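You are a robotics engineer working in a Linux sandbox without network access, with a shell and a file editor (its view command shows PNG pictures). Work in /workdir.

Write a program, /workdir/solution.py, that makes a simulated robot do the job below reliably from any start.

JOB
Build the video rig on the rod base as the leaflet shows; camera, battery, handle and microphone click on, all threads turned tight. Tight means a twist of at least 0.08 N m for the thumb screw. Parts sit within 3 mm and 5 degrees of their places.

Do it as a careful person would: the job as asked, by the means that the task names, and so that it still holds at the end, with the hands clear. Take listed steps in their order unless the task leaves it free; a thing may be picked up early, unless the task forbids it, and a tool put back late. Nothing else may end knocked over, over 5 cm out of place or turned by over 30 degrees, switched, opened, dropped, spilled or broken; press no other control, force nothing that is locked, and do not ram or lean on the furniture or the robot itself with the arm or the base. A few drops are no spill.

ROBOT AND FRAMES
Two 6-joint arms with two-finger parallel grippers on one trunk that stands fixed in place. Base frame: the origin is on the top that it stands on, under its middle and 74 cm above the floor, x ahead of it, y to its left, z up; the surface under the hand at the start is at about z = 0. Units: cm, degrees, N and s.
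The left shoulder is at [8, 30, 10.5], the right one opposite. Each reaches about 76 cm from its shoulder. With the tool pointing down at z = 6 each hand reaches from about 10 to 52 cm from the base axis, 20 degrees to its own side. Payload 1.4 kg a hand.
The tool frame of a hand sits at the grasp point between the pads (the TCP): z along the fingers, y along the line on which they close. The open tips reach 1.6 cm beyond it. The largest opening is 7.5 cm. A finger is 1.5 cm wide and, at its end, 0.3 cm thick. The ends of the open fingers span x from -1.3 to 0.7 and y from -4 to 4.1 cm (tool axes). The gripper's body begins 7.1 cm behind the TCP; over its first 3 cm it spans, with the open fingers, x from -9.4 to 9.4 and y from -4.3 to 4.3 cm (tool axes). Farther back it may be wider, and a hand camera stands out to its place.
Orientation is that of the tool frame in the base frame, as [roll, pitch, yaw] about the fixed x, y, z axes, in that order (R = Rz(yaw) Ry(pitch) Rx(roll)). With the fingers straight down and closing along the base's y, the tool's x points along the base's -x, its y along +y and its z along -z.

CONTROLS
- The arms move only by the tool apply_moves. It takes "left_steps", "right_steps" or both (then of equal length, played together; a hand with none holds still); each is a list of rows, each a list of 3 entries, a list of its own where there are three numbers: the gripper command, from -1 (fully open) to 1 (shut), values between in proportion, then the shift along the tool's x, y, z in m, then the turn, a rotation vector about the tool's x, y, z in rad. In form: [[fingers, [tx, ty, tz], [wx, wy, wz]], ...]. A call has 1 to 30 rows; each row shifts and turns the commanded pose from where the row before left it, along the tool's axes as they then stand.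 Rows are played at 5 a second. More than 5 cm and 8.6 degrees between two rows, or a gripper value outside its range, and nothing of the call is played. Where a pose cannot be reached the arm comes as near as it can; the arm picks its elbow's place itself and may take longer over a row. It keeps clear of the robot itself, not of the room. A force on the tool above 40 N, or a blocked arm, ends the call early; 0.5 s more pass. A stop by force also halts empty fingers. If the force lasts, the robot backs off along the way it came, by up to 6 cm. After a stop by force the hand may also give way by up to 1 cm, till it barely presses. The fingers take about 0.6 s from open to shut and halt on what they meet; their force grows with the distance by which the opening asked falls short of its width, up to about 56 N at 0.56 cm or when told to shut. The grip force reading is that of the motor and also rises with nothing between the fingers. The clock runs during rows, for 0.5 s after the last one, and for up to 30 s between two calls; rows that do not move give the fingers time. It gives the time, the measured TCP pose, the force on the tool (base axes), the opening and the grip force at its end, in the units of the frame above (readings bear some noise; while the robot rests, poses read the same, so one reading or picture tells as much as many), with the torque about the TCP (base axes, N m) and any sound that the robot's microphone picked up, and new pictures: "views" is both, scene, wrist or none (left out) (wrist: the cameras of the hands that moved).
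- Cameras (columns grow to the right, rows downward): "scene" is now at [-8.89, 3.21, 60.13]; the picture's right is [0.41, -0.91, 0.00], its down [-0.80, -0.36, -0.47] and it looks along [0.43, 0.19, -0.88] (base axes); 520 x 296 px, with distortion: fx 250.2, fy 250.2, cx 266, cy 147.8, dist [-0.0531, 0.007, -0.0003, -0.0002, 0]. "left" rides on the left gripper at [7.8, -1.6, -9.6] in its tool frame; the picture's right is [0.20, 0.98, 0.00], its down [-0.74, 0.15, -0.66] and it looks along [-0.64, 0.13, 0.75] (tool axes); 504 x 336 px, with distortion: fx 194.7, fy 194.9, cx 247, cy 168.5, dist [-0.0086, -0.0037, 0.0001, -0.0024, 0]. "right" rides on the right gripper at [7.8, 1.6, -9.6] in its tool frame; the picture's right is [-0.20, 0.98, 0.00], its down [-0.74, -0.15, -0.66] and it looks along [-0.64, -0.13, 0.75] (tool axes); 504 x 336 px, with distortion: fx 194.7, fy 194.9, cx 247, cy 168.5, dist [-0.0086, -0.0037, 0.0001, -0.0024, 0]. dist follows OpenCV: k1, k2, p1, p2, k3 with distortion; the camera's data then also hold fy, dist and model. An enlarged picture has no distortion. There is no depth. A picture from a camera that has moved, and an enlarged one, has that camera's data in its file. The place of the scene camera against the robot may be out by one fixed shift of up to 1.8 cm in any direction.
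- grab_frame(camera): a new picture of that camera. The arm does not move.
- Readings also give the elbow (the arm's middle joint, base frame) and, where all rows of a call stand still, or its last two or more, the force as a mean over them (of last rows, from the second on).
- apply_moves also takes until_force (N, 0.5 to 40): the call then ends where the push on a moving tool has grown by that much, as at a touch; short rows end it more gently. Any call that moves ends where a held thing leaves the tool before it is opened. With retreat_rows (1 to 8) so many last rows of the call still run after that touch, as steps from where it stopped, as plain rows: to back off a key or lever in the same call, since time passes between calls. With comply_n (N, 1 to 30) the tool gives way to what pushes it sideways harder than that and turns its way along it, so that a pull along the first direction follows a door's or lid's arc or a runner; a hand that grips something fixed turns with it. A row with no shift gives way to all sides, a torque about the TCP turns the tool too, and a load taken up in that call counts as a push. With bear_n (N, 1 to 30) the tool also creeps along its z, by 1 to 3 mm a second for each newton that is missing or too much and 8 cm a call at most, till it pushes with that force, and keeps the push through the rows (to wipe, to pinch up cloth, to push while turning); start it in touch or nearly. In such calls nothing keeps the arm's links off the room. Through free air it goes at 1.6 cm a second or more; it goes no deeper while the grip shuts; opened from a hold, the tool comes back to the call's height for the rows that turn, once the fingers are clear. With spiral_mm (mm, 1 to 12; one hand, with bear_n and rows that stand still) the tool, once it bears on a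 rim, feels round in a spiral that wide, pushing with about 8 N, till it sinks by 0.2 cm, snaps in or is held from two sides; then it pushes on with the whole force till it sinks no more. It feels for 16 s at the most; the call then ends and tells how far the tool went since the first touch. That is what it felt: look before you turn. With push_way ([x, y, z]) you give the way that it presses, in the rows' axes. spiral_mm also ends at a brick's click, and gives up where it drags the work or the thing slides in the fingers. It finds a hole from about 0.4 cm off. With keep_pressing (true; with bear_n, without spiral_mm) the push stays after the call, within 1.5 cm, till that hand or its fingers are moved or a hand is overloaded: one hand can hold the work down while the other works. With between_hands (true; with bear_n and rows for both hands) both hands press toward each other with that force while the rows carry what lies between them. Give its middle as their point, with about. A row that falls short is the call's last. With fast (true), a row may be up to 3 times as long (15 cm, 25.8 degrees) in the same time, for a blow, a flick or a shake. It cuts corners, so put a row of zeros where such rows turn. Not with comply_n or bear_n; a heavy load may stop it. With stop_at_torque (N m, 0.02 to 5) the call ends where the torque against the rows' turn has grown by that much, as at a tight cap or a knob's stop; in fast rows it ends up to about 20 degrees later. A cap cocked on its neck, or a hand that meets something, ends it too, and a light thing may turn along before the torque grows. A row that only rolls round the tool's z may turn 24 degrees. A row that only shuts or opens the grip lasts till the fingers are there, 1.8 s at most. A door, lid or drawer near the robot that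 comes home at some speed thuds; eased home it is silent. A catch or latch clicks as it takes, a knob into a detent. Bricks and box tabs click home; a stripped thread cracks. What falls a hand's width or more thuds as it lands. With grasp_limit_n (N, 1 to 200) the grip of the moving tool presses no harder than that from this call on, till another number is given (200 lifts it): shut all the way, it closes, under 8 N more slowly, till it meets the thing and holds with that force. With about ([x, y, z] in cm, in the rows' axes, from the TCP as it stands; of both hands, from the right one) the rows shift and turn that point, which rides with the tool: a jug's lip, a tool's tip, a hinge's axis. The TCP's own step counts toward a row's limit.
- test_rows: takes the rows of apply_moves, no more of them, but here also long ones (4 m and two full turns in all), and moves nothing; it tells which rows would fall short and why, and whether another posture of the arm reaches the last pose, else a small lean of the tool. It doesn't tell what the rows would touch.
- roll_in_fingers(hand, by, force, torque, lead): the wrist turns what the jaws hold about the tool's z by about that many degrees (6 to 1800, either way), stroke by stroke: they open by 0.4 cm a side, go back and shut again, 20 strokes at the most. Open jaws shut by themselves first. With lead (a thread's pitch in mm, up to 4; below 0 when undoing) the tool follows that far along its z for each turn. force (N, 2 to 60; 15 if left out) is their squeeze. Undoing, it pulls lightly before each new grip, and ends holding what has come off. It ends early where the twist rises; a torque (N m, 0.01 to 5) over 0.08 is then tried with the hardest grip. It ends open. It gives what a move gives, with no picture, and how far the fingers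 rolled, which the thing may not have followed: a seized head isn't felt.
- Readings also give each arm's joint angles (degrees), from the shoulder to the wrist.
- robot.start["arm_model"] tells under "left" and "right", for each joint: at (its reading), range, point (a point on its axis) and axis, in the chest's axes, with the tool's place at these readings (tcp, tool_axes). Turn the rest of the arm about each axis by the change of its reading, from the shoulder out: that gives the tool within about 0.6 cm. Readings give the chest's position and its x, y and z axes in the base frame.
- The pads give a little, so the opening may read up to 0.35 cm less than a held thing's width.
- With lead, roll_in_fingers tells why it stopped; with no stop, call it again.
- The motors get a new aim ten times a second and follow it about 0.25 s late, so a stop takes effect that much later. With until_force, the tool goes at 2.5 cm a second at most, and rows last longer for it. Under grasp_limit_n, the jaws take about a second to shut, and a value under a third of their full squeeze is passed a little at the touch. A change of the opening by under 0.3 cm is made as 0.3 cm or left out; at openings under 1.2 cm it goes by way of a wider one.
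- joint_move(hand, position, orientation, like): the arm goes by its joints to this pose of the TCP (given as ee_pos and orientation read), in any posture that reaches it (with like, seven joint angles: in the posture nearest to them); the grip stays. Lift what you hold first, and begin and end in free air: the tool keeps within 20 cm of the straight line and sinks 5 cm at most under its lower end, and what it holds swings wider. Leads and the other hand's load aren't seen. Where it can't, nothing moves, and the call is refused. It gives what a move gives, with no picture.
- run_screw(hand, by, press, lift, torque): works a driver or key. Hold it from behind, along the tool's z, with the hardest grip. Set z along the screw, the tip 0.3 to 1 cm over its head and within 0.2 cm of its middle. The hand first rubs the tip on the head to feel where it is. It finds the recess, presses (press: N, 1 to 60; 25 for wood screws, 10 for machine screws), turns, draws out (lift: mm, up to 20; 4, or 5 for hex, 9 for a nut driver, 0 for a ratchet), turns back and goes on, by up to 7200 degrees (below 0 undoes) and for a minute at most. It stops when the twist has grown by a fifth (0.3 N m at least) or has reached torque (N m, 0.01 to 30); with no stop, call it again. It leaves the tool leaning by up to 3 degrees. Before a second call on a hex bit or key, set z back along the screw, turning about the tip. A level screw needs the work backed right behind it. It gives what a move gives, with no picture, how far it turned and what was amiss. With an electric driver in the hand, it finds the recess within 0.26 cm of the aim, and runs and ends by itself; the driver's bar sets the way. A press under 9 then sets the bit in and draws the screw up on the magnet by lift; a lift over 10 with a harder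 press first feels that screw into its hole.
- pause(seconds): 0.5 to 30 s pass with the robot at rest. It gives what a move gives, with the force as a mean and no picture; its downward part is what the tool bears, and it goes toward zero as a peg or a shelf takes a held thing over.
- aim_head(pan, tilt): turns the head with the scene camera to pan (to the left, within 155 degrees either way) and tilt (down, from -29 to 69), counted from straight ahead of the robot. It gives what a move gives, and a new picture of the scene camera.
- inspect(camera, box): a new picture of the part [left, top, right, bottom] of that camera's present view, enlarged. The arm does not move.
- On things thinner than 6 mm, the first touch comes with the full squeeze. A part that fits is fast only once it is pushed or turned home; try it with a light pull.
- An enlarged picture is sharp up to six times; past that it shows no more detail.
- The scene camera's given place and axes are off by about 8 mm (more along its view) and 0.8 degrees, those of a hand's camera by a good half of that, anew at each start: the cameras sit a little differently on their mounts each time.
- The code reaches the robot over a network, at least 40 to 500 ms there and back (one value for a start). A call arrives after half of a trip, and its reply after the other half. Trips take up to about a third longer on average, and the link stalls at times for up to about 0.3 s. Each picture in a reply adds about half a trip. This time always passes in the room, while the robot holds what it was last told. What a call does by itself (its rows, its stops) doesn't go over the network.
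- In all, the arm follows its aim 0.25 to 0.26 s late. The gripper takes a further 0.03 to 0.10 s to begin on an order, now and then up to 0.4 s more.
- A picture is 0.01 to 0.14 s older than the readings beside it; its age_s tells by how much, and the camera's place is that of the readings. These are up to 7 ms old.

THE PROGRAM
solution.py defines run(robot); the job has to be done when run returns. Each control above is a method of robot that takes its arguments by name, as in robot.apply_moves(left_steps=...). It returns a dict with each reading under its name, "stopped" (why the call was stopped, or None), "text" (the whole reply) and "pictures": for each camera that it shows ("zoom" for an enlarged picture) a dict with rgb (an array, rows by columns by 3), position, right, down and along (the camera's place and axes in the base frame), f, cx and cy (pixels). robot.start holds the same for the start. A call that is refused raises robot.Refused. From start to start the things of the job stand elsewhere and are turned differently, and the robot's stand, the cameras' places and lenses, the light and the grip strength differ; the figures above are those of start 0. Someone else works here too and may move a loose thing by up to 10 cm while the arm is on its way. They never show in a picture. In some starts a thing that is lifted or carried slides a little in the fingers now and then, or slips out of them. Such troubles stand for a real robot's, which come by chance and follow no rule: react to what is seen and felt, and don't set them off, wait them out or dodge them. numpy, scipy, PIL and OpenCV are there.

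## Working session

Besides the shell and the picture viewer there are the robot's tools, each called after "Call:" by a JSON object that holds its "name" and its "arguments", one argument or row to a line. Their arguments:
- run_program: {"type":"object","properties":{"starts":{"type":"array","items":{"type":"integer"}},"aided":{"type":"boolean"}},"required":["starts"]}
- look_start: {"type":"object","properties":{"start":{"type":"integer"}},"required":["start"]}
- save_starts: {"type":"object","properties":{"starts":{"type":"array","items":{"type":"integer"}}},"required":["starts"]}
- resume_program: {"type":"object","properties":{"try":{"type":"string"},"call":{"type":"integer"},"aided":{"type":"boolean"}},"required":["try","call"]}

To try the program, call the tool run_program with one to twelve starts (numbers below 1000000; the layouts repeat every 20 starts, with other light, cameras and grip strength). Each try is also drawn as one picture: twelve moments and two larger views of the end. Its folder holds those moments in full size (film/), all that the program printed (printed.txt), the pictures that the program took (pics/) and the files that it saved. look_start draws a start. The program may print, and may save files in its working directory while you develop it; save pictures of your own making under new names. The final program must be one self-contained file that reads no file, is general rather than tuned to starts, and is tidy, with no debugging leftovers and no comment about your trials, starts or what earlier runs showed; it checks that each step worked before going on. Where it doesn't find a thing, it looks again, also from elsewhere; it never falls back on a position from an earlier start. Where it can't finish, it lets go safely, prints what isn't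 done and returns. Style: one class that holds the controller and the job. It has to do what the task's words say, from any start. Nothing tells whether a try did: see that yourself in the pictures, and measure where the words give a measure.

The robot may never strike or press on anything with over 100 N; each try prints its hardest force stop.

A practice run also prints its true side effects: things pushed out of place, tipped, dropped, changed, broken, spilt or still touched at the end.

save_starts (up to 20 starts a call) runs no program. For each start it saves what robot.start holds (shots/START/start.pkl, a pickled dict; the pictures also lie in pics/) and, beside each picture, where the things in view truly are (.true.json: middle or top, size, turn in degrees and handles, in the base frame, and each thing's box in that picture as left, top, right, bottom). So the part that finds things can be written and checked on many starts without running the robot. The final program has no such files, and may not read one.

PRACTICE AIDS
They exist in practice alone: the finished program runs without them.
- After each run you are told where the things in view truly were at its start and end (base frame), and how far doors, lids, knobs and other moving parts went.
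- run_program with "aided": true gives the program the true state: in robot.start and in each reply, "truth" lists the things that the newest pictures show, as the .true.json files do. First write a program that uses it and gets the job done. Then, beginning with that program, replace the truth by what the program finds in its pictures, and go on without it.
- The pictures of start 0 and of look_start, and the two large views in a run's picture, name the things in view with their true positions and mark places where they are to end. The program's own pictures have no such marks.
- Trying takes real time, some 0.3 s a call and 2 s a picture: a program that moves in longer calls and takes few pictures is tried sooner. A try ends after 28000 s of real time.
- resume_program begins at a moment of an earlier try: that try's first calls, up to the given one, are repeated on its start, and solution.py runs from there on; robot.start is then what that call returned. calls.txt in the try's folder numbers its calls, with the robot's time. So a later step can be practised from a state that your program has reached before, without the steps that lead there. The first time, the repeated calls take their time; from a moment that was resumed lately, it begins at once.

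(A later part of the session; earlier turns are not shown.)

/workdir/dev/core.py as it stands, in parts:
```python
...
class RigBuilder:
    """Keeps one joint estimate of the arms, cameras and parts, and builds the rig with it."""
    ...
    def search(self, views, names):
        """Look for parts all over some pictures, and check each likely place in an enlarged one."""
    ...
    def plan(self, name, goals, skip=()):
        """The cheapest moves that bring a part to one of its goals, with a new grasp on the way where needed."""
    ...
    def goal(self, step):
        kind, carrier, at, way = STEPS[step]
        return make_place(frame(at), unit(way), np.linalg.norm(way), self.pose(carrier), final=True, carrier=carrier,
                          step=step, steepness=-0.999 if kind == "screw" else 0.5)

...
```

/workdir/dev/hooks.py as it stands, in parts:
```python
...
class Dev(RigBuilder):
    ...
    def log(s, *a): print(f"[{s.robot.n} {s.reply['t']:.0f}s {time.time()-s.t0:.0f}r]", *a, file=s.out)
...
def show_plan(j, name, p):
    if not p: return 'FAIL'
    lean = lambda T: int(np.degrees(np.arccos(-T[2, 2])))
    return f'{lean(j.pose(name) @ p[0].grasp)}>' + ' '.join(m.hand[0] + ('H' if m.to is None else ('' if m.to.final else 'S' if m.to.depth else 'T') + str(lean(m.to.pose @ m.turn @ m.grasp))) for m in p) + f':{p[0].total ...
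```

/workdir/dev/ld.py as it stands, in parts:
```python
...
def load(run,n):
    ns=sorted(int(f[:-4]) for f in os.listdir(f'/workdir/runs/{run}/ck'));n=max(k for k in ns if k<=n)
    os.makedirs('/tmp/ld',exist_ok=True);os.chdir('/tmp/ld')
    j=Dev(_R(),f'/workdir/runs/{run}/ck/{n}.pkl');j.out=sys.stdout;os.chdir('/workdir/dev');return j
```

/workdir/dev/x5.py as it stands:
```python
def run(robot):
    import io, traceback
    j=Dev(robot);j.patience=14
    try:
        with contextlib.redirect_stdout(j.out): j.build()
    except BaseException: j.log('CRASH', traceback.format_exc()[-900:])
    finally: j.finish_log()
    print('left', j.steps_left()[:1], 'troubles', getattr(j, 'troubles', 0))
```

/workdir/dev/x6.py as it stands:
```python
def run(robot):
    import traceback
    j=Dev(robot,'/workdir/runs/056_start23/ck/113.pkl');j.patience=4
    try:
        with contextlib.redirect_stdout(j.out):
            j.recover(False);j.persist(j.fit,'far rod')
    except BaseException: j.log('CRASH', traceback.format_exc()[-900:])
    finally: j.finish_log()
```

```bash
cd /workdir/dev; cat ld.py; ls ../runs/063_start70/ck | tr '\n' ' '; ls ../runs/063_start67/ck | tr '\n' ' '; cat x6.py; cat x5.py; cat hooks.py | head -150
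```

```text
# load a checkpoint offline: j=load('049_start13',613)
import sys,os,pickle
_src=open('/workdir/dev/core.py').read()+'\n'+open('/workdir/dev/hooks.py').read()
exec(compile(_src,'sol','exec'))
class _R:
    class Refused(Exception): pass
    start=pickle.load(open('/workdir/shots/4/start.pkl','rb'))
def load(run,n):
    ns=sorted(int(f[:-4]) for f in os.listdir(f'/workdir/runs/{run}/ck'));n=max(k for k in ns if k<=n)
    os.makedirs('/tmp/ld',exist_ok=True);os.chdir('/tmp/ld')
    j=Dev(_R(),f'/workdir/runs/{run}/ck/{n}.pkl');j.out=sys.stdout;os.chdir('/workdir/dev');return j
100.pkl 1001.pkl 1002.pkl 1003.pkl 1004.pkl 1005.pkl 1009.pkl 101.pkl 1010.pkl 1011.pkl 1016.pkl 1017.pkl 1018.pkl 1019.pkl 102.pkl 1020.pkl 1021.pkl 1022.pkl 1026.pkl 1027.pkl 1028.pkl 1029.pkl 1030.pkl 1031.pkl 1032.pkl 1036.pkl 1037.pkl 1038.pkl 1039.pkl 104.pkl 1043.pkl 1044.pkl 1045.pkl 1046.pkl 1047.pkl 1048.pkl 1049.pkl 1053.pkl 1054.pkl 1058.pkl 1059.pkl 106.pkl 1060.pkl 1062.pkl 1066.pkl 107.pkl 1070.pkl 1071.pkl 1072.pkl 1073.pkl 1077.pkl 1078.pkl 1079.pkl 108.pkl 1080.pkl 1081.pkl 1082.pkl 1083.pkl 1087.pkl 1088.pkl 1089.pkl 109.pkl 1094.pkl 1095.pkl 1096.pkl 1097.pkl 1098.pkl 1099.pkl 110.pkl 1103.pkl 1104.pkl 1108.pkl 1112.pkl 1113.pkl 1114.pkl 1115.pkl 1116.pkl 1120.pkl 1121.pkl 1122.pkl 1123.pkl 1127.pkl 1128.pkl 1129.pkl 113.pkl 1134.pkl 1135.pkl 1136.pkl 1137.pkl 1138.pkl 1139.pkl 114.pkl 1140.pkl 1141.pkl 1142.pkl 1146.pkl 1147.pkl 1148.pkl 1149.pkl 1150.pkl 1151.pkl 1155.pkl 1156.pkl 1157.pkl 1158.pkl 1159.pkl 1163.pkl 1164.pkl 1165.pkl 1170.pkl 1171.pkl 1172.pkl 1173.pkl 1174.pkl 1175.pkl 1176.pkl 1177.pkl 1178.pkl 118.pkl 1182.pkl 1183.pkl 1184.pkl 1185.pkl 1189.pkl 1190.pkl 1191.pkl 1192.pkl 1193.pkl 1194.pkl 1198.pkl 1199.pkl 1200.pkl 1201.pkl 1205.pkl 1206.pkl 1210.pkl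 1211.pkl 1212.pkl 1216.pkl 122.pkl 1220.pkl 1221.pkl 1222.pkl 1223.pkl 1224.pkl 1228.pkl 1229.pkl 123.pkl 1230.pkl 1231.pkl 1238.pkl 1239.pkl 124.pkl 1242.pkl 1243.pkl 1247.pkl 1248.pkl 1249.pkl 125.pkl 1250.pkl 1254.pkl 1255.pkl 1258.pkl 1259.pkl 126.pkl 1263.pkl 1264.pkl 1265.pkl 1266.pkl 1270.pkl 1271.pkl 1274.pkl 1275.pkl 1279.pkl 1280.pkl 1281.pkl 1282.pkl 1286.pkl 1287.pkl 1290.pkl 1291.pkl 1295.pkl 1296.pkl 1297.pkl 1298.pkl 130.pkl 1302.pkl 1303.pkl 1306.pkl 1307.pkl 131.pkl 1311.pkl 1312.pkl 1313.pkl 1314.pkl 1318.pkl 1319.pkl 132.pkl 1322.pkl 1323.pkl 1327.pkl 1328.pkl 1329.pkl 136.pkl 137.pkl 141.pkl 142.pkl 143.pkl 144.pkl 145.pkl 146.pkl 147.pkl 148.pkl 149.pkl 150.pkl 151.pkl 152.pkl 153.pkl 154.pkl 155.pkl 156.pkl 157.pkl 158.pkl 162.pkl 163.pkl 164.pkl 165.pkl 168.pkl 169.pkl 170.pkl 172.pkl 174.pkl 175.pkl 176.pkl 177.pkl 178.pkl 179.pkl 180.pkl 181.pkl 184.pkl 185.pkl 188.pkl 189.pkl 190.pkl 193.pkl 196.pkl 197.pkl 198.pkl 199.pkl 200.pkl 201.pkl 202.pkl 203.pkl 206.pkl 207.pkl 208.pkl 212.pkl 213.pkl 217.pkl 218.pkl 219.pkl 220.pkl 221.pkl 222.pkl 223.pkl 224.pkl 225.pkl 226.pkl 227.pkl 231.pkl 232.pkl 233.pkl 234.pkl 235.pkl 236.pkl 237.pkl 239.pkl 241.pkl 242.pkl 243.pkl 244.pkl 245.pkl 246.pkl 247.pkl 250.pkl 254.pkl 258.pkl 259.pkl 260.pkl 261.pkl 262.pkl 263.pkl 264.pkl 265.pkl 267.pkl 268.pkl 269.pkl 270.pkl 271.pkl 272.pkl 274.pkl 275.pkl 276.pkl 277.pkl 278.pkl 280.pkl 281.pkl 282.pkl 283.pkl 284.pkl 286.pkl 287.pkl 288.pkl 289.pkl 290.pkl 292.pkl 293.pkl 294.pkl 295.pkl 296.pkl 298.pkl 299.pkl 300.pkl 301.pkl 302.pkl 304.pkl 305.pkl 306.pkl 307.pkl 308.pkl 310.pkl 311.pkl 312.pkl 313.pkl 314.pkl 316.pkl 317.pkl 318.pkl 319.pkl 320.pkl 322.pkl 323.pkl 324.pkl 325.pkl 326.pkl 328.pkl 329.pkl 330.pkl 331.pkl 333.pkl 334.pkl 338.pkl 339.pkl 342.pkl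 343.pkl 344.pkl 346.pkl 348.pkl 349.pkl 350.pkl 351.pkl 352.pkl 353.pkl 354.pkl 355.pkl 356.pkl 359.pkl 360.pkl 361.pkl 362.pkl 363.pkl 364.pkl 365.pkl 369.pkl 370.pkl 371.pkl 373.pkl 375.pkl 376.pkl 377.pkl 378.pkl 379.pkl 380.pkl 381.pkl 384.pkl 387.pkl 388.pkl 389.pkl 390.pkl 393.pkl 396.pkl 397.pkl 398.pkl 399.pkl 400.pkl 401.pkl 402.pkl 403.pkl 406.pkl 407.pkl 408.pkl 412.pkl 416.pkl 417.pkl 418.pkl 419.pkl 420.pkl 421.pkl 422.pkl 423.pkl 424.pkl 425.pkl 426.pkl 430.pkl 431.pkl 432.pkl 433.pkl 434.pkl 435.pkl 436.pkl 438.pkl 440.pkl 441.pkl 442.pkl 443.pkl 444.pkl 445.pkl 446.pkl 449.pkl 453.pkl 457.pkl 458.pkl 459.pkl 460.pkl 464.pkl 465.pkl 466.pkl 467.pkl 468.pkl 469.pkl 470.pkl 472.pkl 473.pkl 474.pkl 475.pkl 476.pkl 477.pkl 479.pkl 480.pkl 481.pkl 482.pkl 483.pkl 485.pkl 486.pkl 487.pkl 488.pkl 489.pkl 491.pkl 492.pkl 493.pkl 494.pkl 496.pkl 497.pkl 498.pkl 499.pkl 500.pkl 502.pkl 503.pkl 504.pkl 505.pkl 506.pkl 508.pkl 509.pkl 510.pkl 511.pkl 512.pkl 514.pkl 515.pkl 516.pkl 517.pkl 518.pkl 520.pkl 521.pkl 522.pkl 523.pkl 525.pkl 526.pkl 527.pkl 529.pkl 53.pkl 530.pkl 534.pkl 535.pkl 538.pkl 539.pkl 54.pkl 540.pkl 542.pkl 544.pkl 545.pkl 546.pkl 547.pkl 548.pkl 549.pkl 552.pkl 553.pkl 557.pkl 561.pkl 562.pkl 563.pkl 564.pkl 565.pkl 566.pkl 567.pkl 568.pkl 569.pkl 57.pkl 570.pkl 571.pkl 574.pkl 577.pkl 58.pkl 580.pkl 581.pkl 582.pkl 583.pkl 587.pkl 588.pkl 59.pkl 591.pkl 592.pkl 594.pkl 596.pkl 597.pkl 598.pkl 599.pkl 600.pkl 601.pkl 604.pkl 605.pkl 606.pkl 609.pkl 61.pkl 610.pkl 611.pkl 612.pkl 615.pkl 618.pkl 619.pkl 620.pkl 621.pkl 622.pkl 623.pkl 624.pkl 625.pkl 626.pkl 627.pkl 63.pkl 630.pkl 631.pkl 632.pkl 633.pkl 634.pkl 635.pkl 639.pkl 64.pkl 643.pkl 644.pkl 645.pkl 646.pkl 647.pkl 648.pkl 649.pkl 65.pkl 653.pkl 654.pkl 655.pkl 656.pkl 657.pkl 658.pkl 66.pkl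 662.pkl 663.pkl 664.pkl 665.pkl 666.pkl 667.pkl 668.pkl 669.pkl 67.pkl 670.pkl 671.pkl 675.pkl 676.pkl 679.pkl 680.pkl 681.pkl 682.pkl 684.pkl 686.pkl 687.pkl 688.pkl 689.pkl 690.pkl 691.pkl 692.pkl 693.pkl 696.pkl 697.pkl 70.pkl 700.pkl 701.pkl 702.pkl 705.pkl 708.pkl 709.pkl 710.pkl 711.pkl 712.pkl 713.pkl 714.pkl 717.pkl 718.pkl 719.pkl 720.pkl 721.pkl 725.pkl 729.pkl 730.pkl 731.pkl 732.pkl 733.pkl 734.pkl 738.pkl 739.pkl 74.pkl 740.pkl 741.pkl 745.pkl 746.pkl 747.pkl 752.pkl 753.pkl 754.pkl 755.pkl 756.pkl 757.pkl 758.pkl 759.pkl 760.pkl 761.pkl 762.pkl 765.pkl 768.pkl 769.pkl 770.pkl 771.pkl 775.pkl 776.pkl 777.pkl 778.pkl 78.pkl 781.pkl 782.pkl 783.pkl 785.pkl 787.pkl 788.pkl 789.pkl 79.pkl 790.pkl 791.pkl 792.pkl 795.pkl 799.pkl 80.pkl 803.pkl 804.pkl 805.pkl 806.pkl 807.pkl 808.pkl 809.pkl 81.pkl 810.pkl 814.pkl 815.pkl 816.pkl 817.pkl 818.pkl 819.pkl 82.pkl 820.pkl 821.pkl 822.pkl 826.pkl 827.pkl 828.pkl 83.pkl 833.pkl 834.pkl 835.pkl 836.pkl 837.pkl 838.pkl 839.pkl 84.pkl 840.pkl 841.pkl 842.pkl 843.pkl 844.pkl 845.pkl 846.pkl 847.pkl 85.pkl 850.pkl 853.pkl 856.pkl 859.pkl 86.pkl 862.pkl 863.pkl 864.pkl 865.pkl 869.pkl 87.pkl 870.pkl 873.pkl 874.pkl 875.pkl 877.pkl 879.pkl 88.pkl 880.pkl 881.pkl 882.pkl 883.pkl 884.pkl 887.pkl 89.pkl 891.pkl 895.pkl 896.pkl 897.pkl 898.pkl 899.pkl 90.pkl 900.pkl 904.pkl 905.pkl 906.pkl 907.pkl 908.pkl 909.pkl 913.pkl 914.pkl 915.pkl 920.pkl 921.pkl 922.pkl 923.pkl 924.pkl 925.pkl 926.pkl 927.pkl 931.pkl 932.pkl 933.pkl 934.pkl 935.pkl 936.pkl 937.pkl 94.pkl 941.pkl 942.pkl 943.pkl 944.pkl 945.pkl 946.pkl 95.pkl 950.pkl 951.pkl 955.pkl 959.pkl 96.pkl 960.pkl 961.pkl 962.pkl 963.pkl 964.pkl 968.pkl 969.pkl 97.pkl 970.pkl 971.pkl 972.pkl 976.pkl 977.pkl 978.pkl 983.pkl 984.pkl 985.pkl 986.pkl 987.pkl 988.pkl 989.pkl 993.pkl 994.pkl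 995.pkl 996.pkl 997.pkl 100.pkl 1000.pkl 1001.pkl 1002.pkl 1003.pkl 1004.pkl 1008.pkl 1009.pkl 101.pkl 1010.pkl 1011.pkl 1012.pkl 1013.pkl 1014.pkl 1015.pkl 1016.pkl 1017.pkl 1018.pkl 102.pkl 1021.pkl 1024.pkl 1028.pkl 1029.pkl 1030.pkl 1034.pkl 1035.pkl 1036.pkl 1037.pkl 1038.pkl 1042.pkl 1043.pkl 1045.pkl 1049.pkl 105.pkl 1050.pkl 1054.pkl 1055.pkl 1056.pkl 1057.pkl 1058.pkl 1059.pkl 1060.pkl 1061.pkl 1062.pkl 1063.pkl 1064.pkl 1065.pkl 1066.pkl 1069.pkl 1070.pkl 1071.pkl 1072.pkl 1076.pkl 1077.pkl 1078.pkl 1079.pkl 1083.pkl 1087.pkl 109.pkl 1091.pkl 1092.pkl 1094.pkl 1096.pkl 1097.pkl 1098.pkl 1099.pkl 1100.pkl 1103.pkl 1106.pkl 1109.pkl 1112.pkl 1115.pkl 1116.pkl 1117.pkl 1118.pkl 1122.pkl 1123.pkl 1125.pkl 1127.pkl 1128.pkl 1129.pkl 113.pkl 1130.pkl 1131.pkl 1132.pkl 1133.pkl 1134.pkl 1137.pkl 114.pkl 1140.pkl 1143.pkl 1146.pkl 1149.pkl 115.pkl 1150.pkl 1151.pkl 1152.pkl 1156.pkl 1157.pkl 1159.pkl 116.pkl 1161.pkl 1162.pkl 1163.pkl 1164.pkl 1165.pkl 1168.pkl 117.pkl 1171.pkl 1174.pkl 1175.pkl 1178.pkl 1179.pkl 118.pkl 1182.pkl 1183.pkl 1184.pkl 1185.pkl 1189.pkl 119.pkl 1190.pkl 1192.pkl 1194.pkl 1195.pkl 1196.pkl 1197.pkl 1198.pkl 1199.pkl 120.pkl 1202.pkl 1205.pkl 1206.pkl 1209.pkl 121.pkl 1210.pkl 1213.pkl 1214.pkl 1217.pkl 1218.pkl 1219.pkl 122.pkl 1220.pkl 1224.pkl 1225.pkl 1226.pkl 1227.pkl 123.pkl 1231.pkl 1232.pkl 1234.pkl 1236.pkl 1237.pkl 1238.pkl 1239.pkl 124.pkl 1240.pkl 1241.pkl 1244.pkl 1247.pkl 125.pkl 1250.pkl 1253.pkl 1256.pkl 1257.pkl 1258.pkl 1259.pkl 126.pkl 1263.pkl 1264.pkl 1266.pkl 1268.pkl 1269.pkl 127.pkl 1270.pkl 1271.pkl 1272.pkl 1273.pkl 1274.pkl 1275.pkl 1278.pkl 128.pkl 1281.pkl 1284.pkl 1287.pkl 1288.pkl 1291.pkl 1292.pkl 1293.pkl 1294.pkl 1298.pkl 1299.pkl 1301.pkl 1303.pkl 1304.pkl 1305.pkl 1306.pkl 1307.pkl 1308.pkl 1311.pkl 1314.pkl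 1317.pkl 1318.pkl 132.pkl 1321.pkl 1322.pkl 1325.pkl 1326.pkl 1327.pkl 1328.pkl 133.pkl 1332.pkl 1333.pkl 1335.pkl 1337.pkl 1338.pkl 1339.pkl 134.pkl 1340.pkl 1341.pkl 1342.pkl 1343.pkl 1344.pkl 1345.pkl 1348.pkl 135.pkl 1351.pkl 1352.pkl 1355.pkl 1356.pkl 1359.pkl 1360.pkl 1363.pkl 1364.pkl 1365.pkl 1366.pkl 1370.pkl 1371.pkl 1372.pkl 1373.pkl 1374.pkl 1375.pkl 1376.pkl 1380.pkl 1381.pkl 1385.pkl 1389.pkl 139.pkl 1390.pkl 1391.pkl 1393.pkl 1395.pkl 1396.pkl 1397.pkl 1398.pkl 1399.pkl 140.pkl 1400.pkl 1401.pkl 1402.pkl 1403.pkl 1406.pkl 1409.pkl 1412.pkl 1415.pkl 1418.pkl 1419.pkl 1420.pkl 1421.pkl 1425.pkl 1426.pkl 1428.pkl 1430.pkl 1431.pkl 1432.pkl 1433.pkl 1434.pkl 1435.pkl 1436.pkl 1439.pkl 144.pkl 1442.pkl 1445.pkl 1448.pkl 145.pkl 1451.pkl 1452.pkl 1453.pkl 1454.pkl 1458.pkl 1459.pkl 1461.pkl 1463.pkl 1464.pkl 1465.pkl 1466.pkl 1467.pkl 1468.pkl 1469.pkl 147.pkl 1472.pkl 1475.pkl 1478.pkl 1479.pkl 1482.pkl 1483.pkl 1486.pkl 1487.pkl 1488.pkl 1489.pkl 149.pkl 1493.pkl 1494.pkl 1496.pkl 1498.pkl 1499.pkl 150.pkl 1500.pkl 1501.pkl 1502.pkl 1503.pkl 1504.pkl 1507.pkl 151.pkl 1510.pkl 1511.pkl 1514.pkl 1515.pkl 1518.pkl 1519.pkl 152.pkl 1522.pkl 1523.pkl 1524.pkl 1525.pkl 1529.pkl 153.pkl 1530.pkl 1531.pkl 1532.pkl 1536.pkl 1537.pkl 1539.pkl 154.pkl 1541.pkl 1542.pkl 1543.pkl 1544.pkl 1545.pkl 1546.pkl 1549.pkl 1552.pkl 1555.pkl 1558.pkl 1561.pkl 1562.pkl 1563.pkl 1564.pkl 1568.pkl 1569.pkl 157.pkl 1571.pkl 1573.pkl 1574.pkl 1575.pkl 1576.pkl 1577.pkl 1578.pkl 1579.pkl 158.pkl 1582.pkl 1585.pkl 1588.pkl 1591.pkl 1592.pkl 1595.pkl 1596.pkl 1597.pkl 1598.pkl 1602.pkl 1603.pkl 1605.pkl 1607.pkl 1608.pkl 1609.pkl 1610.pkl 1611.pkl 1612.pkl 1613.pkl 1614.pkl 1617.pkl 162.pkl 1620.pkl 1623.pkl 1624.pkl 1627.pkl 1628.pkl 1631.pkl 1632.pkl 1633.pkl 1634.pkl 1638.pkl 1639.pkl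 1641.pkl 1643.pkl 1644.pkl 1645.pkl 1646.pkl 1647.pkl 1648.pkl 1649.pkl 1652.pkl 1655.pkl 1656.pkl 1659.pkl 166.pkl 1660.pkl 1663.pkl 1664.pkl 1667.pkl 1668.pkl 1669.pkl 167.pkl 1670.pkl 1674.pkl 1675.pkl 1676.pkl 1677.pkl 168.pkl 1681.pkl 1682.pkl 1683.pkl 1685.pkl 1687.pkl 1688.pkl 1689.pkl 169.pkl 1690.pkl 1691.pkl 1692.pkl 1695.pkl 1696.pkl 170.pkl 1700.pkl 1704.pkl 1705.pkl 1706.pkl 1707.pkl 1708.pkl 1709.pkl 171.pkl 1710.pkl 1714.pkl 1715.pkl 1716.pkl 172.pkl 1720.pkl 1721.pkl 1722.pkl 1723.pkl 1724.pkl 1725.pkl 1726.pkl 173.pkl 1730.pkl 1731.pkl 1734.pkl 1735.pkl 1736.pkl 1738.pkl 174.pkl 1740.pkl 1741.pkl 1742.pkl 1743.pkl 1744.pkl 1745.pkl 1746.pkl 1749.pkl 175.pkl 1750.pkl 1753.pkl 1754.pkl 1755.pkl 1758.pkl 176.pkl 1761.pkl 1762.pkl 1763.pkl 1764.pkl 1765.pkl 1766.pkl 1767.pkl 177.pkl 1770.pkl 1771.pkl 1772.pkl 1773.pkl 1774.pkl 1775.pkl 1779.pkl 1783.pkl 1784.pkl 1785.pkl 1786.pkl 1787.pkl 1788.pkl 1789.pkl 1793.pkl 1794.pkl 1795.pkl 1796.pkl 1797.pkl 1798.pkl 1799.pkl 1803.pkl 1804.pkl 1805.pkl 1806.pkl 1807.pkl 1808.pkl 1809.pkl 181.pkl 1810.pkl 1814.pkl 1815.pkl 1818.pkl 1819.pkl 182.pkl 1820.pkl 1822.pkl 1824.pkl 1825.pkl 1826.pkl 1827.pkl 1828.pkl 1829.pkl 183.pkl 1830.pkl 1833.pkl 1836.pkl 1837.pkl 1838.pkl 184.pkl 1841.pkl 1844.pkl 1845.pkl 1846.pkl 1847.pkl 1848.pkl 1849.pkl 1852.pkl 1853.pkl 1854.pkl 1855.pkl 1859.pkl 1863.pkl 1864.pkl 1865.pkl 1866.pkl 1867.pkl 1868.pkl 1869.pkl 187.pkl 1870.pkl 1871.pkl 1872.pkl 1873.pkl 1877.pkl 1878.pkl 1879.pkl 188.pkl 1880.pkl 1881.pkl 1882.pkl 1883.pkl 1887.pkl 1888.pkl 1889.pkl 189.pkl 1890.pkl 1891.pkl 1892.pkl 1893.pkl 1894.pkl 1895.pkl 1899.pkl 1900.pkl 1901.pkl 1902.pkl 1903.pkl 1907.pkl 191.pkl 1911.pkl 1915.pkl 1916.pkl 1917.pkl 1919.pkl 1921.pkl 1922.pkl 1923.pkl 1924.pkl 1925.pkl 1928.pkl 193.pkl 1931.pkl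 1934.pkl 1937.pkl 194.pkl 1940.pkl 1941.pkl 1942.pkl 1943.pkl 1947.pkl 1948.pkl 195.pkl 1950.pkl 1952.pkl 1953.pkl 1954.pkl 1955.pkl 1956.pkl 1957.pkl 1958.pkl 1959.pkl 196.pkl 1962.pkl 1965.pkl 1968.pkl 197.pkl 1971.pkl 1974.pkl 1975.pkl 1976.pkl 1977.pkl 198.pkl 1981.pkl 1982.pkl 1984.pkl 1986.pkl 1987.pkl 1988.pkl 1989.pkl 199.pkl 1990.pkl 1991.pkl 1992.pkl 1995.pkl 1998.pkl 200.pkl 2001.pkl 2002.pkl 2005.pkl 2006.pkl 2009.pkl 2010.pkl 2011.pkl 2012.pkl 2016.pkl 2017.pkl 2019.pkl 2021.pkl 2022.pkl 2023.pkl 2024.pkl 2025.pkl 2026.pkl 2027.pkl 2028.pkl 203.pkl 2031.pkl 2034.pkl 2035.pkl 2038.pkl 2039.pkl 2042.pkl 2043.pkl 2046.pkl 2047.pkl 2048.pkl 2049.pkl 2053.pkl 2054.pkl 2055.pkl 2056.pkl 206.pkl 2060.pkl 2061.pkl 2063.pkl 2065.pkl 2066.pkl 2067.pkl 2068.pkl 2069.pkl 207.pkl 2070.pkl 2073.pkl 2076.pkl 2079.pkl 208.pkl 2082.pkl 2085.pkl 2086.pkl 2087.pkl 2088.pkl 2092.pkl 2093.pkl 2095.pkl 2097.pkl 2098.pkl 2099.pkl 2100.pkl 2101.pkl 2102.pkl 2103.pkl 2104.pkl 2105.pkl 2108.pkl 211.pkl 2111.pkl 2114.pkl 2117.pkl 2120.pkl 2121.pkl 2122.pkl 2123.pkl 2127.pkl 2128.pkl 2130.pkl 2132.pkl 2133.pkl 2134.pkl 2135.pkl 2136.pkl 2137.pkl 214.pkl 2140.pkl 2143.pkl 2146.pkl 2147.pkl 215.pkl 2150.pkl 2151.pkl 2154.pkl 2155.pkl 2156.pkl 2157.pkl 216.pkl 2161.pkl 2162.pkl 2164.pkl 2166.pkl 2167.pkl 2168.pkl 2169.pkl 217.pkl 2170.pkl 2171.pkl 2174.pkl 2177.pkl 218.pkl 2180.pkl 2181.pkl 2184.pkl 2185.pkl 2188.pkl 2189.pkl 219.pkl 2190.pkl 2191.pkl 2195.pkl 2196.pkl 2197.pkl 2198.pkl 2199.pkl 220.pkl 2200.pkl 2201.pkl 2202.pkl 2206.pkl 2207.pkl 2211.pkl 2215.pkl 2216.pkl 2217.pkl 2219.pkl 2221.pkl 2222.pkl 2223.pkl 2224.pkl 2225.pkl 2226.pkl 2229.pkl 223.pkl 2232.pkl 2235.pkl 2238.pkl 2239.pkl 224.pkl 2240.pkl 2241.pkl 2245.pkl 2246.pkl 2248.pkl 225.pkl 2250.pkl 2251.pkl 2252.pkl 2253.pkl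 2254.pkl 2255.pkl 2258.pkl 226.pkl 2261.pkl 2264.pkl 2267.pkl 2270.pkl 2271.pkl 2272.pkl 2273.pkl 2277.pkl 2278.pkl 2280.pkl 2282.pkl 2283.pkl 2284.pkl 2285.pkl 2286.pkl 2289.pkl 2292.pkl 2295.pkl 2296.pkl 2299.pkl 230.pkl 2300.pkl 2303.pkl 2304.pkl 2305.pkl 2306.pkl 2310.pkl 2311.pkl 2313.pkl 2315.pkl 2316.pkl 2317.pkl 2318.pkl 2319.pkl 2320.pkl 2321.pkl 2322.pkl 2325.pkl 2328.pkl 2331.pkl 2332.pkl 2335.pkl 2336.pkl 2339.pkl 234.pkl 2340.pkl 2341.pkl 2342.pkl 2346.pkl 2347.pkl 2348.pkl 2349.pkl 235.pkl 2350.pkl 2351.pkl 2352.pkl 2353.pkl 2357.pkl 2358.pkl 236.pkl 2362.pkl 2366.pkl 2367.pkl 2368.pkl 237.pkl 2370.pkl 2372.pkl 2373.pkl 2374.pkl 2375.pkl 2376.pkl 2377.pkl 238.pkl 2380.pkl 2383.pkl 2386.pkl 2389.pkl 239.pkl 2392.pkl 2393.pkl 2394.pkl 2395.pkl 2399.pkl 240.pkl 2400.pkl 2402.pkl 2404.pkl 2405.pkl 2406.pkl 2407.pkl 2408.pkl 2409.pkl 241.pkl 2412.pkl 2415.pkl 2418.pkl 242.pkl 2421.pkl 2422.pkl 2425.pkl 2426.pkl 2427.pkl 2428.pkl 243.pkl 2432.pkl 2433.pkl 2435.pkl 2437.pkl 2438.pkl 2439.pkl 2440.pkl 2441.pkl 2442.pkl 2443.pkl 2444.pkl 2445.pkl 2448.pkl 245.pkl 2451.pkl 2454.pkl 2455.pkl 2458.pkl 2459.pkl 246.pkl 2462.pkl 2463.pkl 2464.pkl 2465.pkl 2469.pkl 247.pkl 2470.pkl 2472.pkl 2474.pkl 2475.pkl 2476.pkl 2477.pkl 2478.pkl 2479.pkl 248.pkl 2480.pkl 2481.pkl 2484.pkl 2487.pkl 2490.pkl 2491.pkl 2494.pkl 2495.pkl 2498.pkl 2499.pkl 250.pkl 2500.pkl 2501.pkl 2505.pkl 2506.pkl 2507.pkl 2508.pkl 2509.pkl 251.pkl 252.pkl 253.pkl 254.pkl 256.pkl 257.pkl 258.pkl 259.pkl 260.pkl 262.pkl 263.pkl 264.pkl 265.pkl 266.pkl 268.pkl 269.pkl 270.pkl 271.pkl 272.pkl 274.pkl 275.pkl 276.pkl 277.pkl 278.pkl 280.pkl 281.pkl 282.pkl 283.pkl 284.pkl 286.pkl 287.pkl 288.pkl 289.pkl 290.pkl 292.pkl 293.pkl 294.pkl 295.pkl 296.pkl 298.pkl 299.pkl 300.pkl 301.pkl 302.pkl 304.pkl 305.pkl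 306.pkl 308.pkl 309.pkl 313.pkl 314.pkl 317.pkl 318.pkl 319.pkl 321.pkl 323.pkl 324.pkl 325.pkl 326.pkl 327.pkl 330.pkl 331.pkl 335.pkl 339.pkl 340.pkl 341.pkl 342.pkl 343.pkl 347.pkl 348.pkl 349.pkl 350.pkl 351.pkl 352.pkl 353.pkl 355.pkl 357.pkl 358.pkl 359.pkl 360.pkl 361.pkl 362.pkl 363.pkl 366.pkl 367.pkl 370.pkl 371.pkl 372.pkl 375.pkl 378.pkl 379.pkl 380.pkl 381.pkl 382.pkl 383.pkl 384.pkl 385.pkl 388.pkl 389.pkl 390.pkl 391.pkl 395.pkl 399.pkl 400.pkl 401.pkl 405.pkl 406.pkl 407.pkl 408.pkl 409.pkl 413.pkl 414.pkl 415.pkl 420.pkl 421.pkl 422.pkl 423.pkl 424.pkl 425.pkl 429.pkl 430.pkl 431.pkl 432.pkl 433.pkl 437.pkl 438.pkl 439.pkl 440.pkl 441.pkl 442.pkl 443.pkl 445.pkl 446.pkl 447.pkl 448.pkl 449.pkl 450.pkl 452.pkl 453.pkl 454.pkl 455.pkl 456.pkl 458.pkl 459.pkl 460.pkl 461.pkl 462.pkl 464.pkl 465.pkl 466.pkl 467.pkl 468.pkl 470.pkl 471.pkl 472.pkl 473.pkl 474.pkl 476.pkl 477.pkl 478.pkl 479.pkl 480.pkl 482.pkl 483.pkl 484.pkl 485.pkl 486.pkl 488.pkl 489.pkl 49.pkl 490.pkl 491.pkl 492.pkl 494.pkl 495.pkl 496.pkl 497.pkl 498.pkl 50.pkl 500.pkl 501.pkl 502.pkl 504.pkl 505.pkl 509.pkl 510.pkl 513.pkl 514.pkl 515.pkl 516.pkl 517.pkl 519.pkl 521.pkl 522.pkl 523.pkl 524.pkl 525.pkl 526.pkl 529.pkl 533.pkl 537.pkl 538.pkl 539.pkl 54.pkl 540.pkl 541.pkl 542.pkl 543.pkl 544.pkl 545.pkl 546.pkl 547.pkl 548.pkl 55.pkl 551.pkl 554.pkl 555.pkl 556.pkl 557.pkl 56.pkl 561.pkl 562.pkl 563.pkl 564.pkl 567.pkl 568.pkl 570.pkl 572.pkl 573.pkl 574.pkl 575.pkl 576.pkl 579.pkl 58.pkl 580.pkl 583.pkl 584.pkl 585.pkl 588.pkl 591.pkl 592.pkl 593.pkl 594.pkl 595.pkl 596.pkl 597.pkl 598.pkl 60.pkl 601.pkl 602.pkl 603.pkl 604.pkl 605.pkl 606.pkl 61.pkl 610.pkl 614.pkl 615.pkl 616.pkl 617.pkl 618.pkl 619.pkl 62.pkl 620.pkl 621.pkl 622.pkl 623.pkl 627.pkl 628.pkl 629.pkl 63.pkl 630.pkl 631.pkl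 632.pkl 636.pkl 637.pkl 638.pkl 639.pkl 64.pkl 640.pkl 641.pkl 642.pkl 643.pkl 647.pkl 648.pkl 65.pkl 651.pkl 652.pkl 653.pkl 655.pkl 657.pkl 658.pkl 659.pkl 66.pkl 660.pkl 661.pkl 662.pkl 665.pkl 666.pkl 669.pkl 67.pkl 670.pkl 671.pkl 674.pkl 677.pkl 678.pkl 679.pkl 680.pkl 681.pkl 682.pkl 683.pkl 684.pkl 687.pkl 688.pkl 689.pkl 690.pkl 694.pkl 698.pkl 70.pkl 702.pkl 703.pkl 704.pkl 705.pkl 706.pkl 707.pkl 708.pkl 709.pkl 712.pkl 715.pkl 718.pkl 721.pkl 724.pkl 725.pkl 726.pkl 727.pkl 731.pkl 732.pkl 734.pkl 736.pkl 737.pkl 738.pkl 739.pkl 74.pkl 740.pkl 741.pkl 742.pkl 745.pkl 748.pkl 751.pkl 754.pkl 757.pkl 758.pkl 759.pkl 760.pkl 764.pkl 765.pkl 767.pkl 769.pkl 770.pkl 771.pkl 772.pkl 773.pkl 776.pkl 779.pkl 78.pkl 782.pkl 785.pkl 786.pkl 789.pkl 790.pkl 791.pkl 792.pkl 796.pkl 797.pkl 799.pkl 801.pkl 802.pkl 803.pkl 804.pkl 805.pkl 806.pkl 807.pkl 808.pkl 811.pkl 814.pkl 817.pkl 818.pkl 82.pkl 821.pkl 822.pkl 825.pkl 826.pkl 827.pkl 828.pkl 83.pkl 832.pkl 833.pkl 835.pkl 837.pkl 838.pkl 839.pkl 84.pkl 840.pkl 841.pkl 842.pkl 845.pkl 848.pkl 85.pkl 851.pkl 852.pkl 855.pkl 856.pkl 859.pkl 86.pkl 860.pkl 861.pkl 862.pkl 866.pkl 867.pkl 868.pkl 869.pkl 872.pkl 873.pkl 874.pkl 876.pkl 878.pkl 879.pkl 880.pkl 881.pkl 882.pkl 883.pkl 884.pkl 885.pkl 888.pkl 892.pkl 896.pkl 897.pkl 898.pkl 899.pkl 90.pkl 903.pkl 904.pkl 905.pkl 906.pkl 907.pkl 91.pkl 911.pkl 912.pkl 913.pkl 918.pkl 919.pkl 920.pkl 921.pkl 922.pkl 923.pkl 924.pkl 925.pkl 926.pkl 927.pkl 928.pkl 929.pkl 93.pkl 930.pkl 931.pkl 932.pkl 933.pkl 936.pkl 937.pkl 938.pkl 939.pkl 943.pkl 944.pkl 947.pkl 948.pkl 949.pkl 95.pkl 951.pkl 953.pkl 954.pkl 955.pkl 956.pkl 957.pkl 958.pkl 959.pkl 96.pkl 960.pkl 963.pkl 967.pkl 97.pkl 971.pkl 972.pkl 973.pkl 974.pkl 975.pkl 976.pkl 977.pkl 98.pkl 981.pkl 982.pkl 983.pkl 984.pkl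 985.pkl 986.pkl 987.pkl 99.pkl 991.pkl 992.pkl 993.pkl 998.pkl 999.pkl def run(robot):
< truncated lines 13-44 >
...f overlay(view, items, label, size=420):
    im = np.uint8(255 * (view.image.clip(0, 255) / 255) ** .7)
    im = cv2.resize(im, None, fx=2, fy=2, interpolation=cv2.INTER_CUBIC)[..., ::-1].copy()
    for px, f in items:
        for p, k in zip(px, f):
            cv2.circle(im, tuple(np.int32(((p + .5) * 2 - .5) * 8)), 10, (255, 255, 0) if k < 0 else (0, 255, 0) if k > .5 else (255, 0, 255), -1, cv2.LINE_AA, 3)
    cv2.putText(im, label[:70], (4, 22), 0, .7, (255, 0, 0), 2, cv2.LINE_AA)
    return im
class Dev(RigBuilder):
    verbose = 1
    def __init__(s, robot, resume=None):
        tap = Tap(robot); os.makedirs('ov', exist_ok=True); os.makedirs('ck', exist_ok=True)
        s.out = open('log.txt', 'w', buffering=1); s.t0 = time.time()
        if resume:
            d = pickle.load(open(resume, 'rb')); tap.n = d.pop('n'); s.refuted = {}; s.misses = []; s.handled = set(); s.squeeze = 0.0; s.__dict__.update(d); s.robot = tap
            s.lenses = {k: dict(v, rgb=np.zeros(v['rgb'], np.uint8)) if isinstance(v['rgb'], tuple) else v for k, v in s.lenses.items()}
            s.kinds = kinds_of_parts(); s.parts = {n: s.kinds[PARTS[n]] for n in s.parts if n != 'base'}
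            s.stand = stand_shape(); s.keep_out = d.get('keep_out') or keep_out_shape(pickle.load(open('/workdir/dev/leaf.pkl', 'rb'))[int(resume.split('start')[1].split('/')[0]) % 20]); s.free_base(); s.troubles = 0
            s.building_room = shape([box(both(7), (-12, 27), (0, 20), "white")], 5)
        else: RigBuilder.__init__(s, tap)
    def log(s, *a): print(f"[{s.robot.n} {s.reply['t']:.0f}s {time.time()-s.t0:.0f}r]", *a, file=s.out)
    def checkpoint(s, tag):
        d = {k: v for k, v in s.__dict__.items() if k not in ('robot', 'kinds', 'bench', 'stand', 'furniture', 'building_room', 'out', 't0', 'quiet', 'trial')}
        d['parts'] = list(s.parts); d['n'] = s.robot.n
        d['lenses'] = {k: dict(v, rgb=np.shape(v['rgb'])) for k, v in s.lenses.items()}; d['reply'] = dict(s.reply, pictures={})
        pickle.dump(d, open(f'ck/{s.robot.n}.pkl', 'wb'))
        if tag: s.log('CHECKPOINT', tag)
    def put(s, name, move):
        s.move, s.name = move, name; s.log('PUT', name, move.hand, move.to.step, to_twist(move.to.pose)); return RigBuilder.put(s, name, move)
    def pick(s, name, move):
        s.move, s.name = move, name; s.log('PICK', name, move.hand, 'w', move.width, 'grasp', move.grasp[:3, 3], move.grasp[:3, 2]); return RigBuilder.pick(s, name, move)
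    def truth(s, word):
        return [(t['centre'], t['yaw'], t['tilt']) for t in s.robot.last.get('truth') or [] if word in t['name']]
    def finish_log(s):
        s.checkpoint('end')
        pickle.dump(s.robot.log, open('calls.pkl', 'wb')); s.log('END pics', s.robot.pics)
    def take(s, *a, **k):
        v = RigBuilder.take(s, *a, **k); v.n = s.robot.n; v.items = []; v.label = f'{v.n} {v.camera}'
        if v.camera in HANDS:
            d = np.linalg.norm(v.given[:3, 3] - (s.tool_reading(v.camera) @ frame((7.8, -1.6 * SIDE[v.camera], -9.6)))[:3, 3])
            if d > .2: s.log(f'  STILL MOVING {d:.2f}')
        return v
    trial = None
    def observe(s, view, name, *a, **k):
        if s.trial is not None:
            fit = RigBuilder.observe(s, view, name, *a, **k); s.trial.append((s.values, view, fit)); return fit
        before = s.relation(name, view.camera + ' camera')[0]
        fit = RigBuilder.observe(s, view, name, *a, **k); s.report(view, name, fit, before); return fit
    def follow(s, views, name, slips, *a, **k):
        before = [s.relation(name, v.camera + ' camera')[0] for v in views]; s.trial = []
        try: seen = RigBuilder.follow(s, views, name, slips, *a, **k)
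        finally: trial, s.trial = s.trial, None
        for v, b in zip(views, before):
            s.report(v, name, next((f for vals, w, f in trial if vals is s.values and w is v), None), b, ' SLIP' * (trial[0][0] is not s.values))
        return seen
    def report(s, view, name, fit, before, note=''):
        after = s.relation(name, view.camera + ' camera')[0]; m = s.model(name)
        d = np.linalg.norm(carry(after, m.middle[None]) - carry(before, m.middle[None]))
        if not hasattr(view, 'items'): view.items = []; view.n = s.robot.n; view.label = ''
        if fit:
            s.log(f'  see {view.camera}:{name} share {fit.share:.2f} n {fit.count} surprise {fit.surprise:.1f} moved {d:.2f}cm {apart(before, after)[1]:.1f}deg' + (f' colour {fit.colour:.2f}' if name in s.parts else '') + note)
            view.items.append((project(view, carry(after, fit.pieces.at)), fit.found))
        else:
            pc = pieces_in_view(view, m, after, s.screen(view.camera, name))
            s.log(f'  see {view.camera}:{name} FAILED n {len(pc.at)}' + note); view.items.append((pc.pixel, np.full(len(pc.at), -1)))
        view.label += f' {name}' + ('' if fit else '!')
        if name not in ('bench',) or 'base' not in s.parts: cv2.imwrite(f'ov/{view.n:04d}.jpg', overlay(view, view.items, view.label))
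    def identify(s, view, name, near, reach):
        ok = RigBuilder.identify(s, view, name, near, reach)
        s.log('identify', name, np.array(near), ok, to_twist(s.pose(name)) if ok else '')
        if not ok: cv2.imwrite(f'ov/{view.n:04d}.jpg', overlay(view, [], f'{view.n} no {name}'))
        return ok
    def set_fingers(s, *a, **k):
        if s.margin < 2: s.checkpoint('')
        s.quiet = True
        try: RigBuilder.set_fingers(s, *a, **k)
        finally: s.quiet = False
    quiet = False
    def push(s, hand, posture, forces):
        RigBuilder.push(s, hand, posture, forces); s.log('  push', forces[-1], s.reply[hand + '_contact_force'], s.pose(hand)[:3, 3], np.degrees(s.lag(hand)))
    def play(s, orders, **o):
        if s.margin < 2 and not s.quiet: s.checkpoint('')
        try: return RigBuilder.play(s, orders, **o)
        finally:
            r = s.reply; extra = s.extra()
            for hand, (rows, aim) in orders.items():
                if s.verbose > 1 or o or extra or not np.any([row[1] for row in rows]): s.log('  play', hand, len(rows), {k: np.round(v, 2).tolist() for k, v in o.items()}, 'lag', np.degrees(s.lag(hand)), 'F', r[hand + '_contact_force'], 'w', r[hand + '_grip_width'], extra)
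    def assume_lag(s, hand, lags):
        d = np.degrees(lags - s.lag(hand)); RigBuilder.assume_lag(s, hand, lags)
        if np.abs(d).max() > 1: s.log('  resync', hand, s.held(hand), d)
    def leave(s, name, move):
        try: RigBuilder.leave(s, name, move)
        finally: s.log('LEFT', name, to_twist(s.pose(name)), 'off', np.array(apart(s.pose(name), s.short_of(move.to, 0))), s.truth(name.rstrip(' 12').split()[-1 if 'filter' not in name else 0]))
    def fit(s, step):
        s.checkpoint('STEP ' + step); RigBuilder.fit(s, step); name = s.placed[step]
        s.log('DONE', step, name, f'error {s.error(name):.2f}', s.truth(name.rstrip(' 12').split()[-1 if 'filter' not in name else 0]))
    def persist(s, action, *arguments):
        def wrapped(*a):
            try: action(*a)
            except (RuntimeError, ValueError, LookupError, s.robot.Refused) as e:
                import traceback; s.log('TROUBLE', '' if isinstance(e, RuntimeError) else 'BUG ' + traceback.format_exc()[-400:], e, [f.name for f in traceback.extract_tb(e.__traceback__)][1:]); s.checkpoint('trouble'); s.troubles = getattr(s, 'troubles', 0) + 1
                if s.troubles > s.patience: raise SystemError('patience')
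                raise
        return RigBuilder.persist(s, wrapped, *arguments)
    patience = 99
    def recover(s, over):
        s.log('RECOVER', over)
        try: RigBuilder.recover(s, over)
        except (RuntimeError, ValueError, LookupError, s.robot.Refused) as e: s.log('TROUBLE IN RECOVER', repr(e)); raise
    def forget(s, name): s.log('FORGET', name); RigBuilder.forget(s, name)
    def extra(s): return [l for l in s.reply['text'].split('\n') if not l.startswith(('t:', 'left_', 'right_', 'chest', 'head', 'left joints', 'right joints', 'stops so far'))]
    def advance(s, name, place, gap, *a, **k):
        g = RigBuilder.advance(s, name, place, gap, *a, **k); h = s.parents[name]; t = s.short_of(place, g) @ inverse(s.values[name]); e = s.pose(h) @ inverse(t)
        s.log(f'  advance to {gap:.2f} got {g:.2f} lag', np.degrees(s.lag(h)), 'F', s.reply[h + '_contact_force'], 'side', (s.pose(h) - t)[:3, 3], np.degrees(to_twist(e)[3:])); return g
    def verify(s, name):
        RigBuilder.verify(s, name); s.log('VERIFY', name, name in s.parts, to_twist(s.pose(name)), f'error {s.error(name):.2f}' if name in s.entered else '', s.truth(name.rstrip(' 12').split()[-1 if 'filter' not in name else 0]))
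    def sight_tip(s, name, place):
        s.log('SIGHT', name); RigBuilder.sight_tip(s, name, place); P = s.relation(name, 'base')[0]; a = P[:3, 1] * np.sign(P[1, 1])
        s.log('SIGHTED', P[:3, 3], np.degrees([-a[0], a[2]]), 'tip', carry(P, s.front(name, place)).mean(0))
    def look_across(s, name, place):
        s.log('ACROSS', name); RigBuilder.look_across(s, name, place)
    def settle(s, hand, tool, tolerance, points=np.zeros((1, 3)), *a):
        n = s.robot.n; RigBuilder.settle(s, hand, tool, tolerance, points, *a); e = carry(s.pose(hand), points) - carry(tool, points)
        s.log(f'  settle in {s.robot.n-n}', e.mean(0), f'{np.linalg.norm(e, axis=1).max():.2f}')
    def route(s, hand, goal):
        t = time.time(); p = RigBuilder.route(s, hand, goal); s.log(f'  route {hand} {len(p)} nodes {time.time()-t:.1f}s to', np.degrees(goal).round()); return p
    def plan(s, name, *a, **k):
        t = time.time(); p = RigBuilder.plan(s, name, *a, **k)
        s.log(f'PLAN {name} {time.time()-t:.1f}s', show_plan(s, name, p)); return p
def show_plan(j, name, p):
    if not p: return 'FAIL'
    lean = lambda T: int(np.degrees(np.arccos(-T[2, 2])))
    return f'{lean(j.pose(name) @ p[0].grasp)}>' + ' '.join(m.hand[0] + ('H' if m.to is None else ('' if m.to.final else 'S' if m.to.depth else 'T') + str(lean(m.to.pose @ m.turn @ m.grasp))) for m in p) + f':{p[0].total-REGRASP*len(p):.1f}'
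```

```bash
cd /workdir/dev; cat > t1.py <<'EOF'
from ld import *
import glob,re
for run in ['063_start70','063_start67','056_start58','056_start47','063_start68','063_start63']:
    L=open(f'/workdir/runs/{run}/log.txt').read()
    n=int(re.search(r'\[(\d+) [^\]]*\] PLAN orange',L).group(1))
    j=load(run,n)
    k=j.parts['orange filter']
    for extra in (0,2,4,8,30):
        j.mishaps={'orange filter':extra*(k.widths>1)}
        g=j.goal('orange filter')
        p=RigBuilder.plan(j,'orange filter',[g])
        print(run,extra,show_plan(j,'orange filter',p),[(m.hand,m.width,m.grasp[:3,2].round(2).tolist()) for m in p or []])
        if p and p[0].width<1: break
EOF
python3 t1.py
```

```text
063_start70 0 44>l45:1.9 [('left', np.float64(3.2), [-0.0, -0.71, -0.71])]
063_start70 2 44>l45:3.9 [('left', np.float64(3.2), [-0.0, -0.71, -0.71])]
063_start70 4 44>l45:5.9 [('left', np.float64(3.2), [-0.0, -0.71, -0.71])]
063_start70 8 37>r37:7.6 [('right', np.float64(0.6), [0.61, -0.0, -0.79])]
063_start67 0 44>l45:1.9 [('left', np.float64(3.2), [-0.0, -0.71, -0.71])]
063_start67 2 29>r29:2.2 [('right', np.float64(0.6), [0.5, 0.0, -0.87])]
056_start58 0 52>l53:1.9 [('left', np.float64(3.2), [0.0, -0.79, -0.61])]
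056_start58 2 29>r29:3.0 [('right', np.float64(0.6), [0.5, 0.0, -0.87])]
056_start47 0 44>l45:1.9 [('left', np.float64(3.2), [0.0, -0.71, -0.71])]
056_start47 2 37>r37:2.0 [('right', np.float64(0.6), [0.61, -0.0, -0.79])]
063_start68 0 30>l30:1.0 [('left', np.float64(0.6), [0.5, 0.0, -0.87])]
063_start63 0 29>l30:1.0 [('left', np.float64(0.6), [0.5, -0.0, -0.87])]
```

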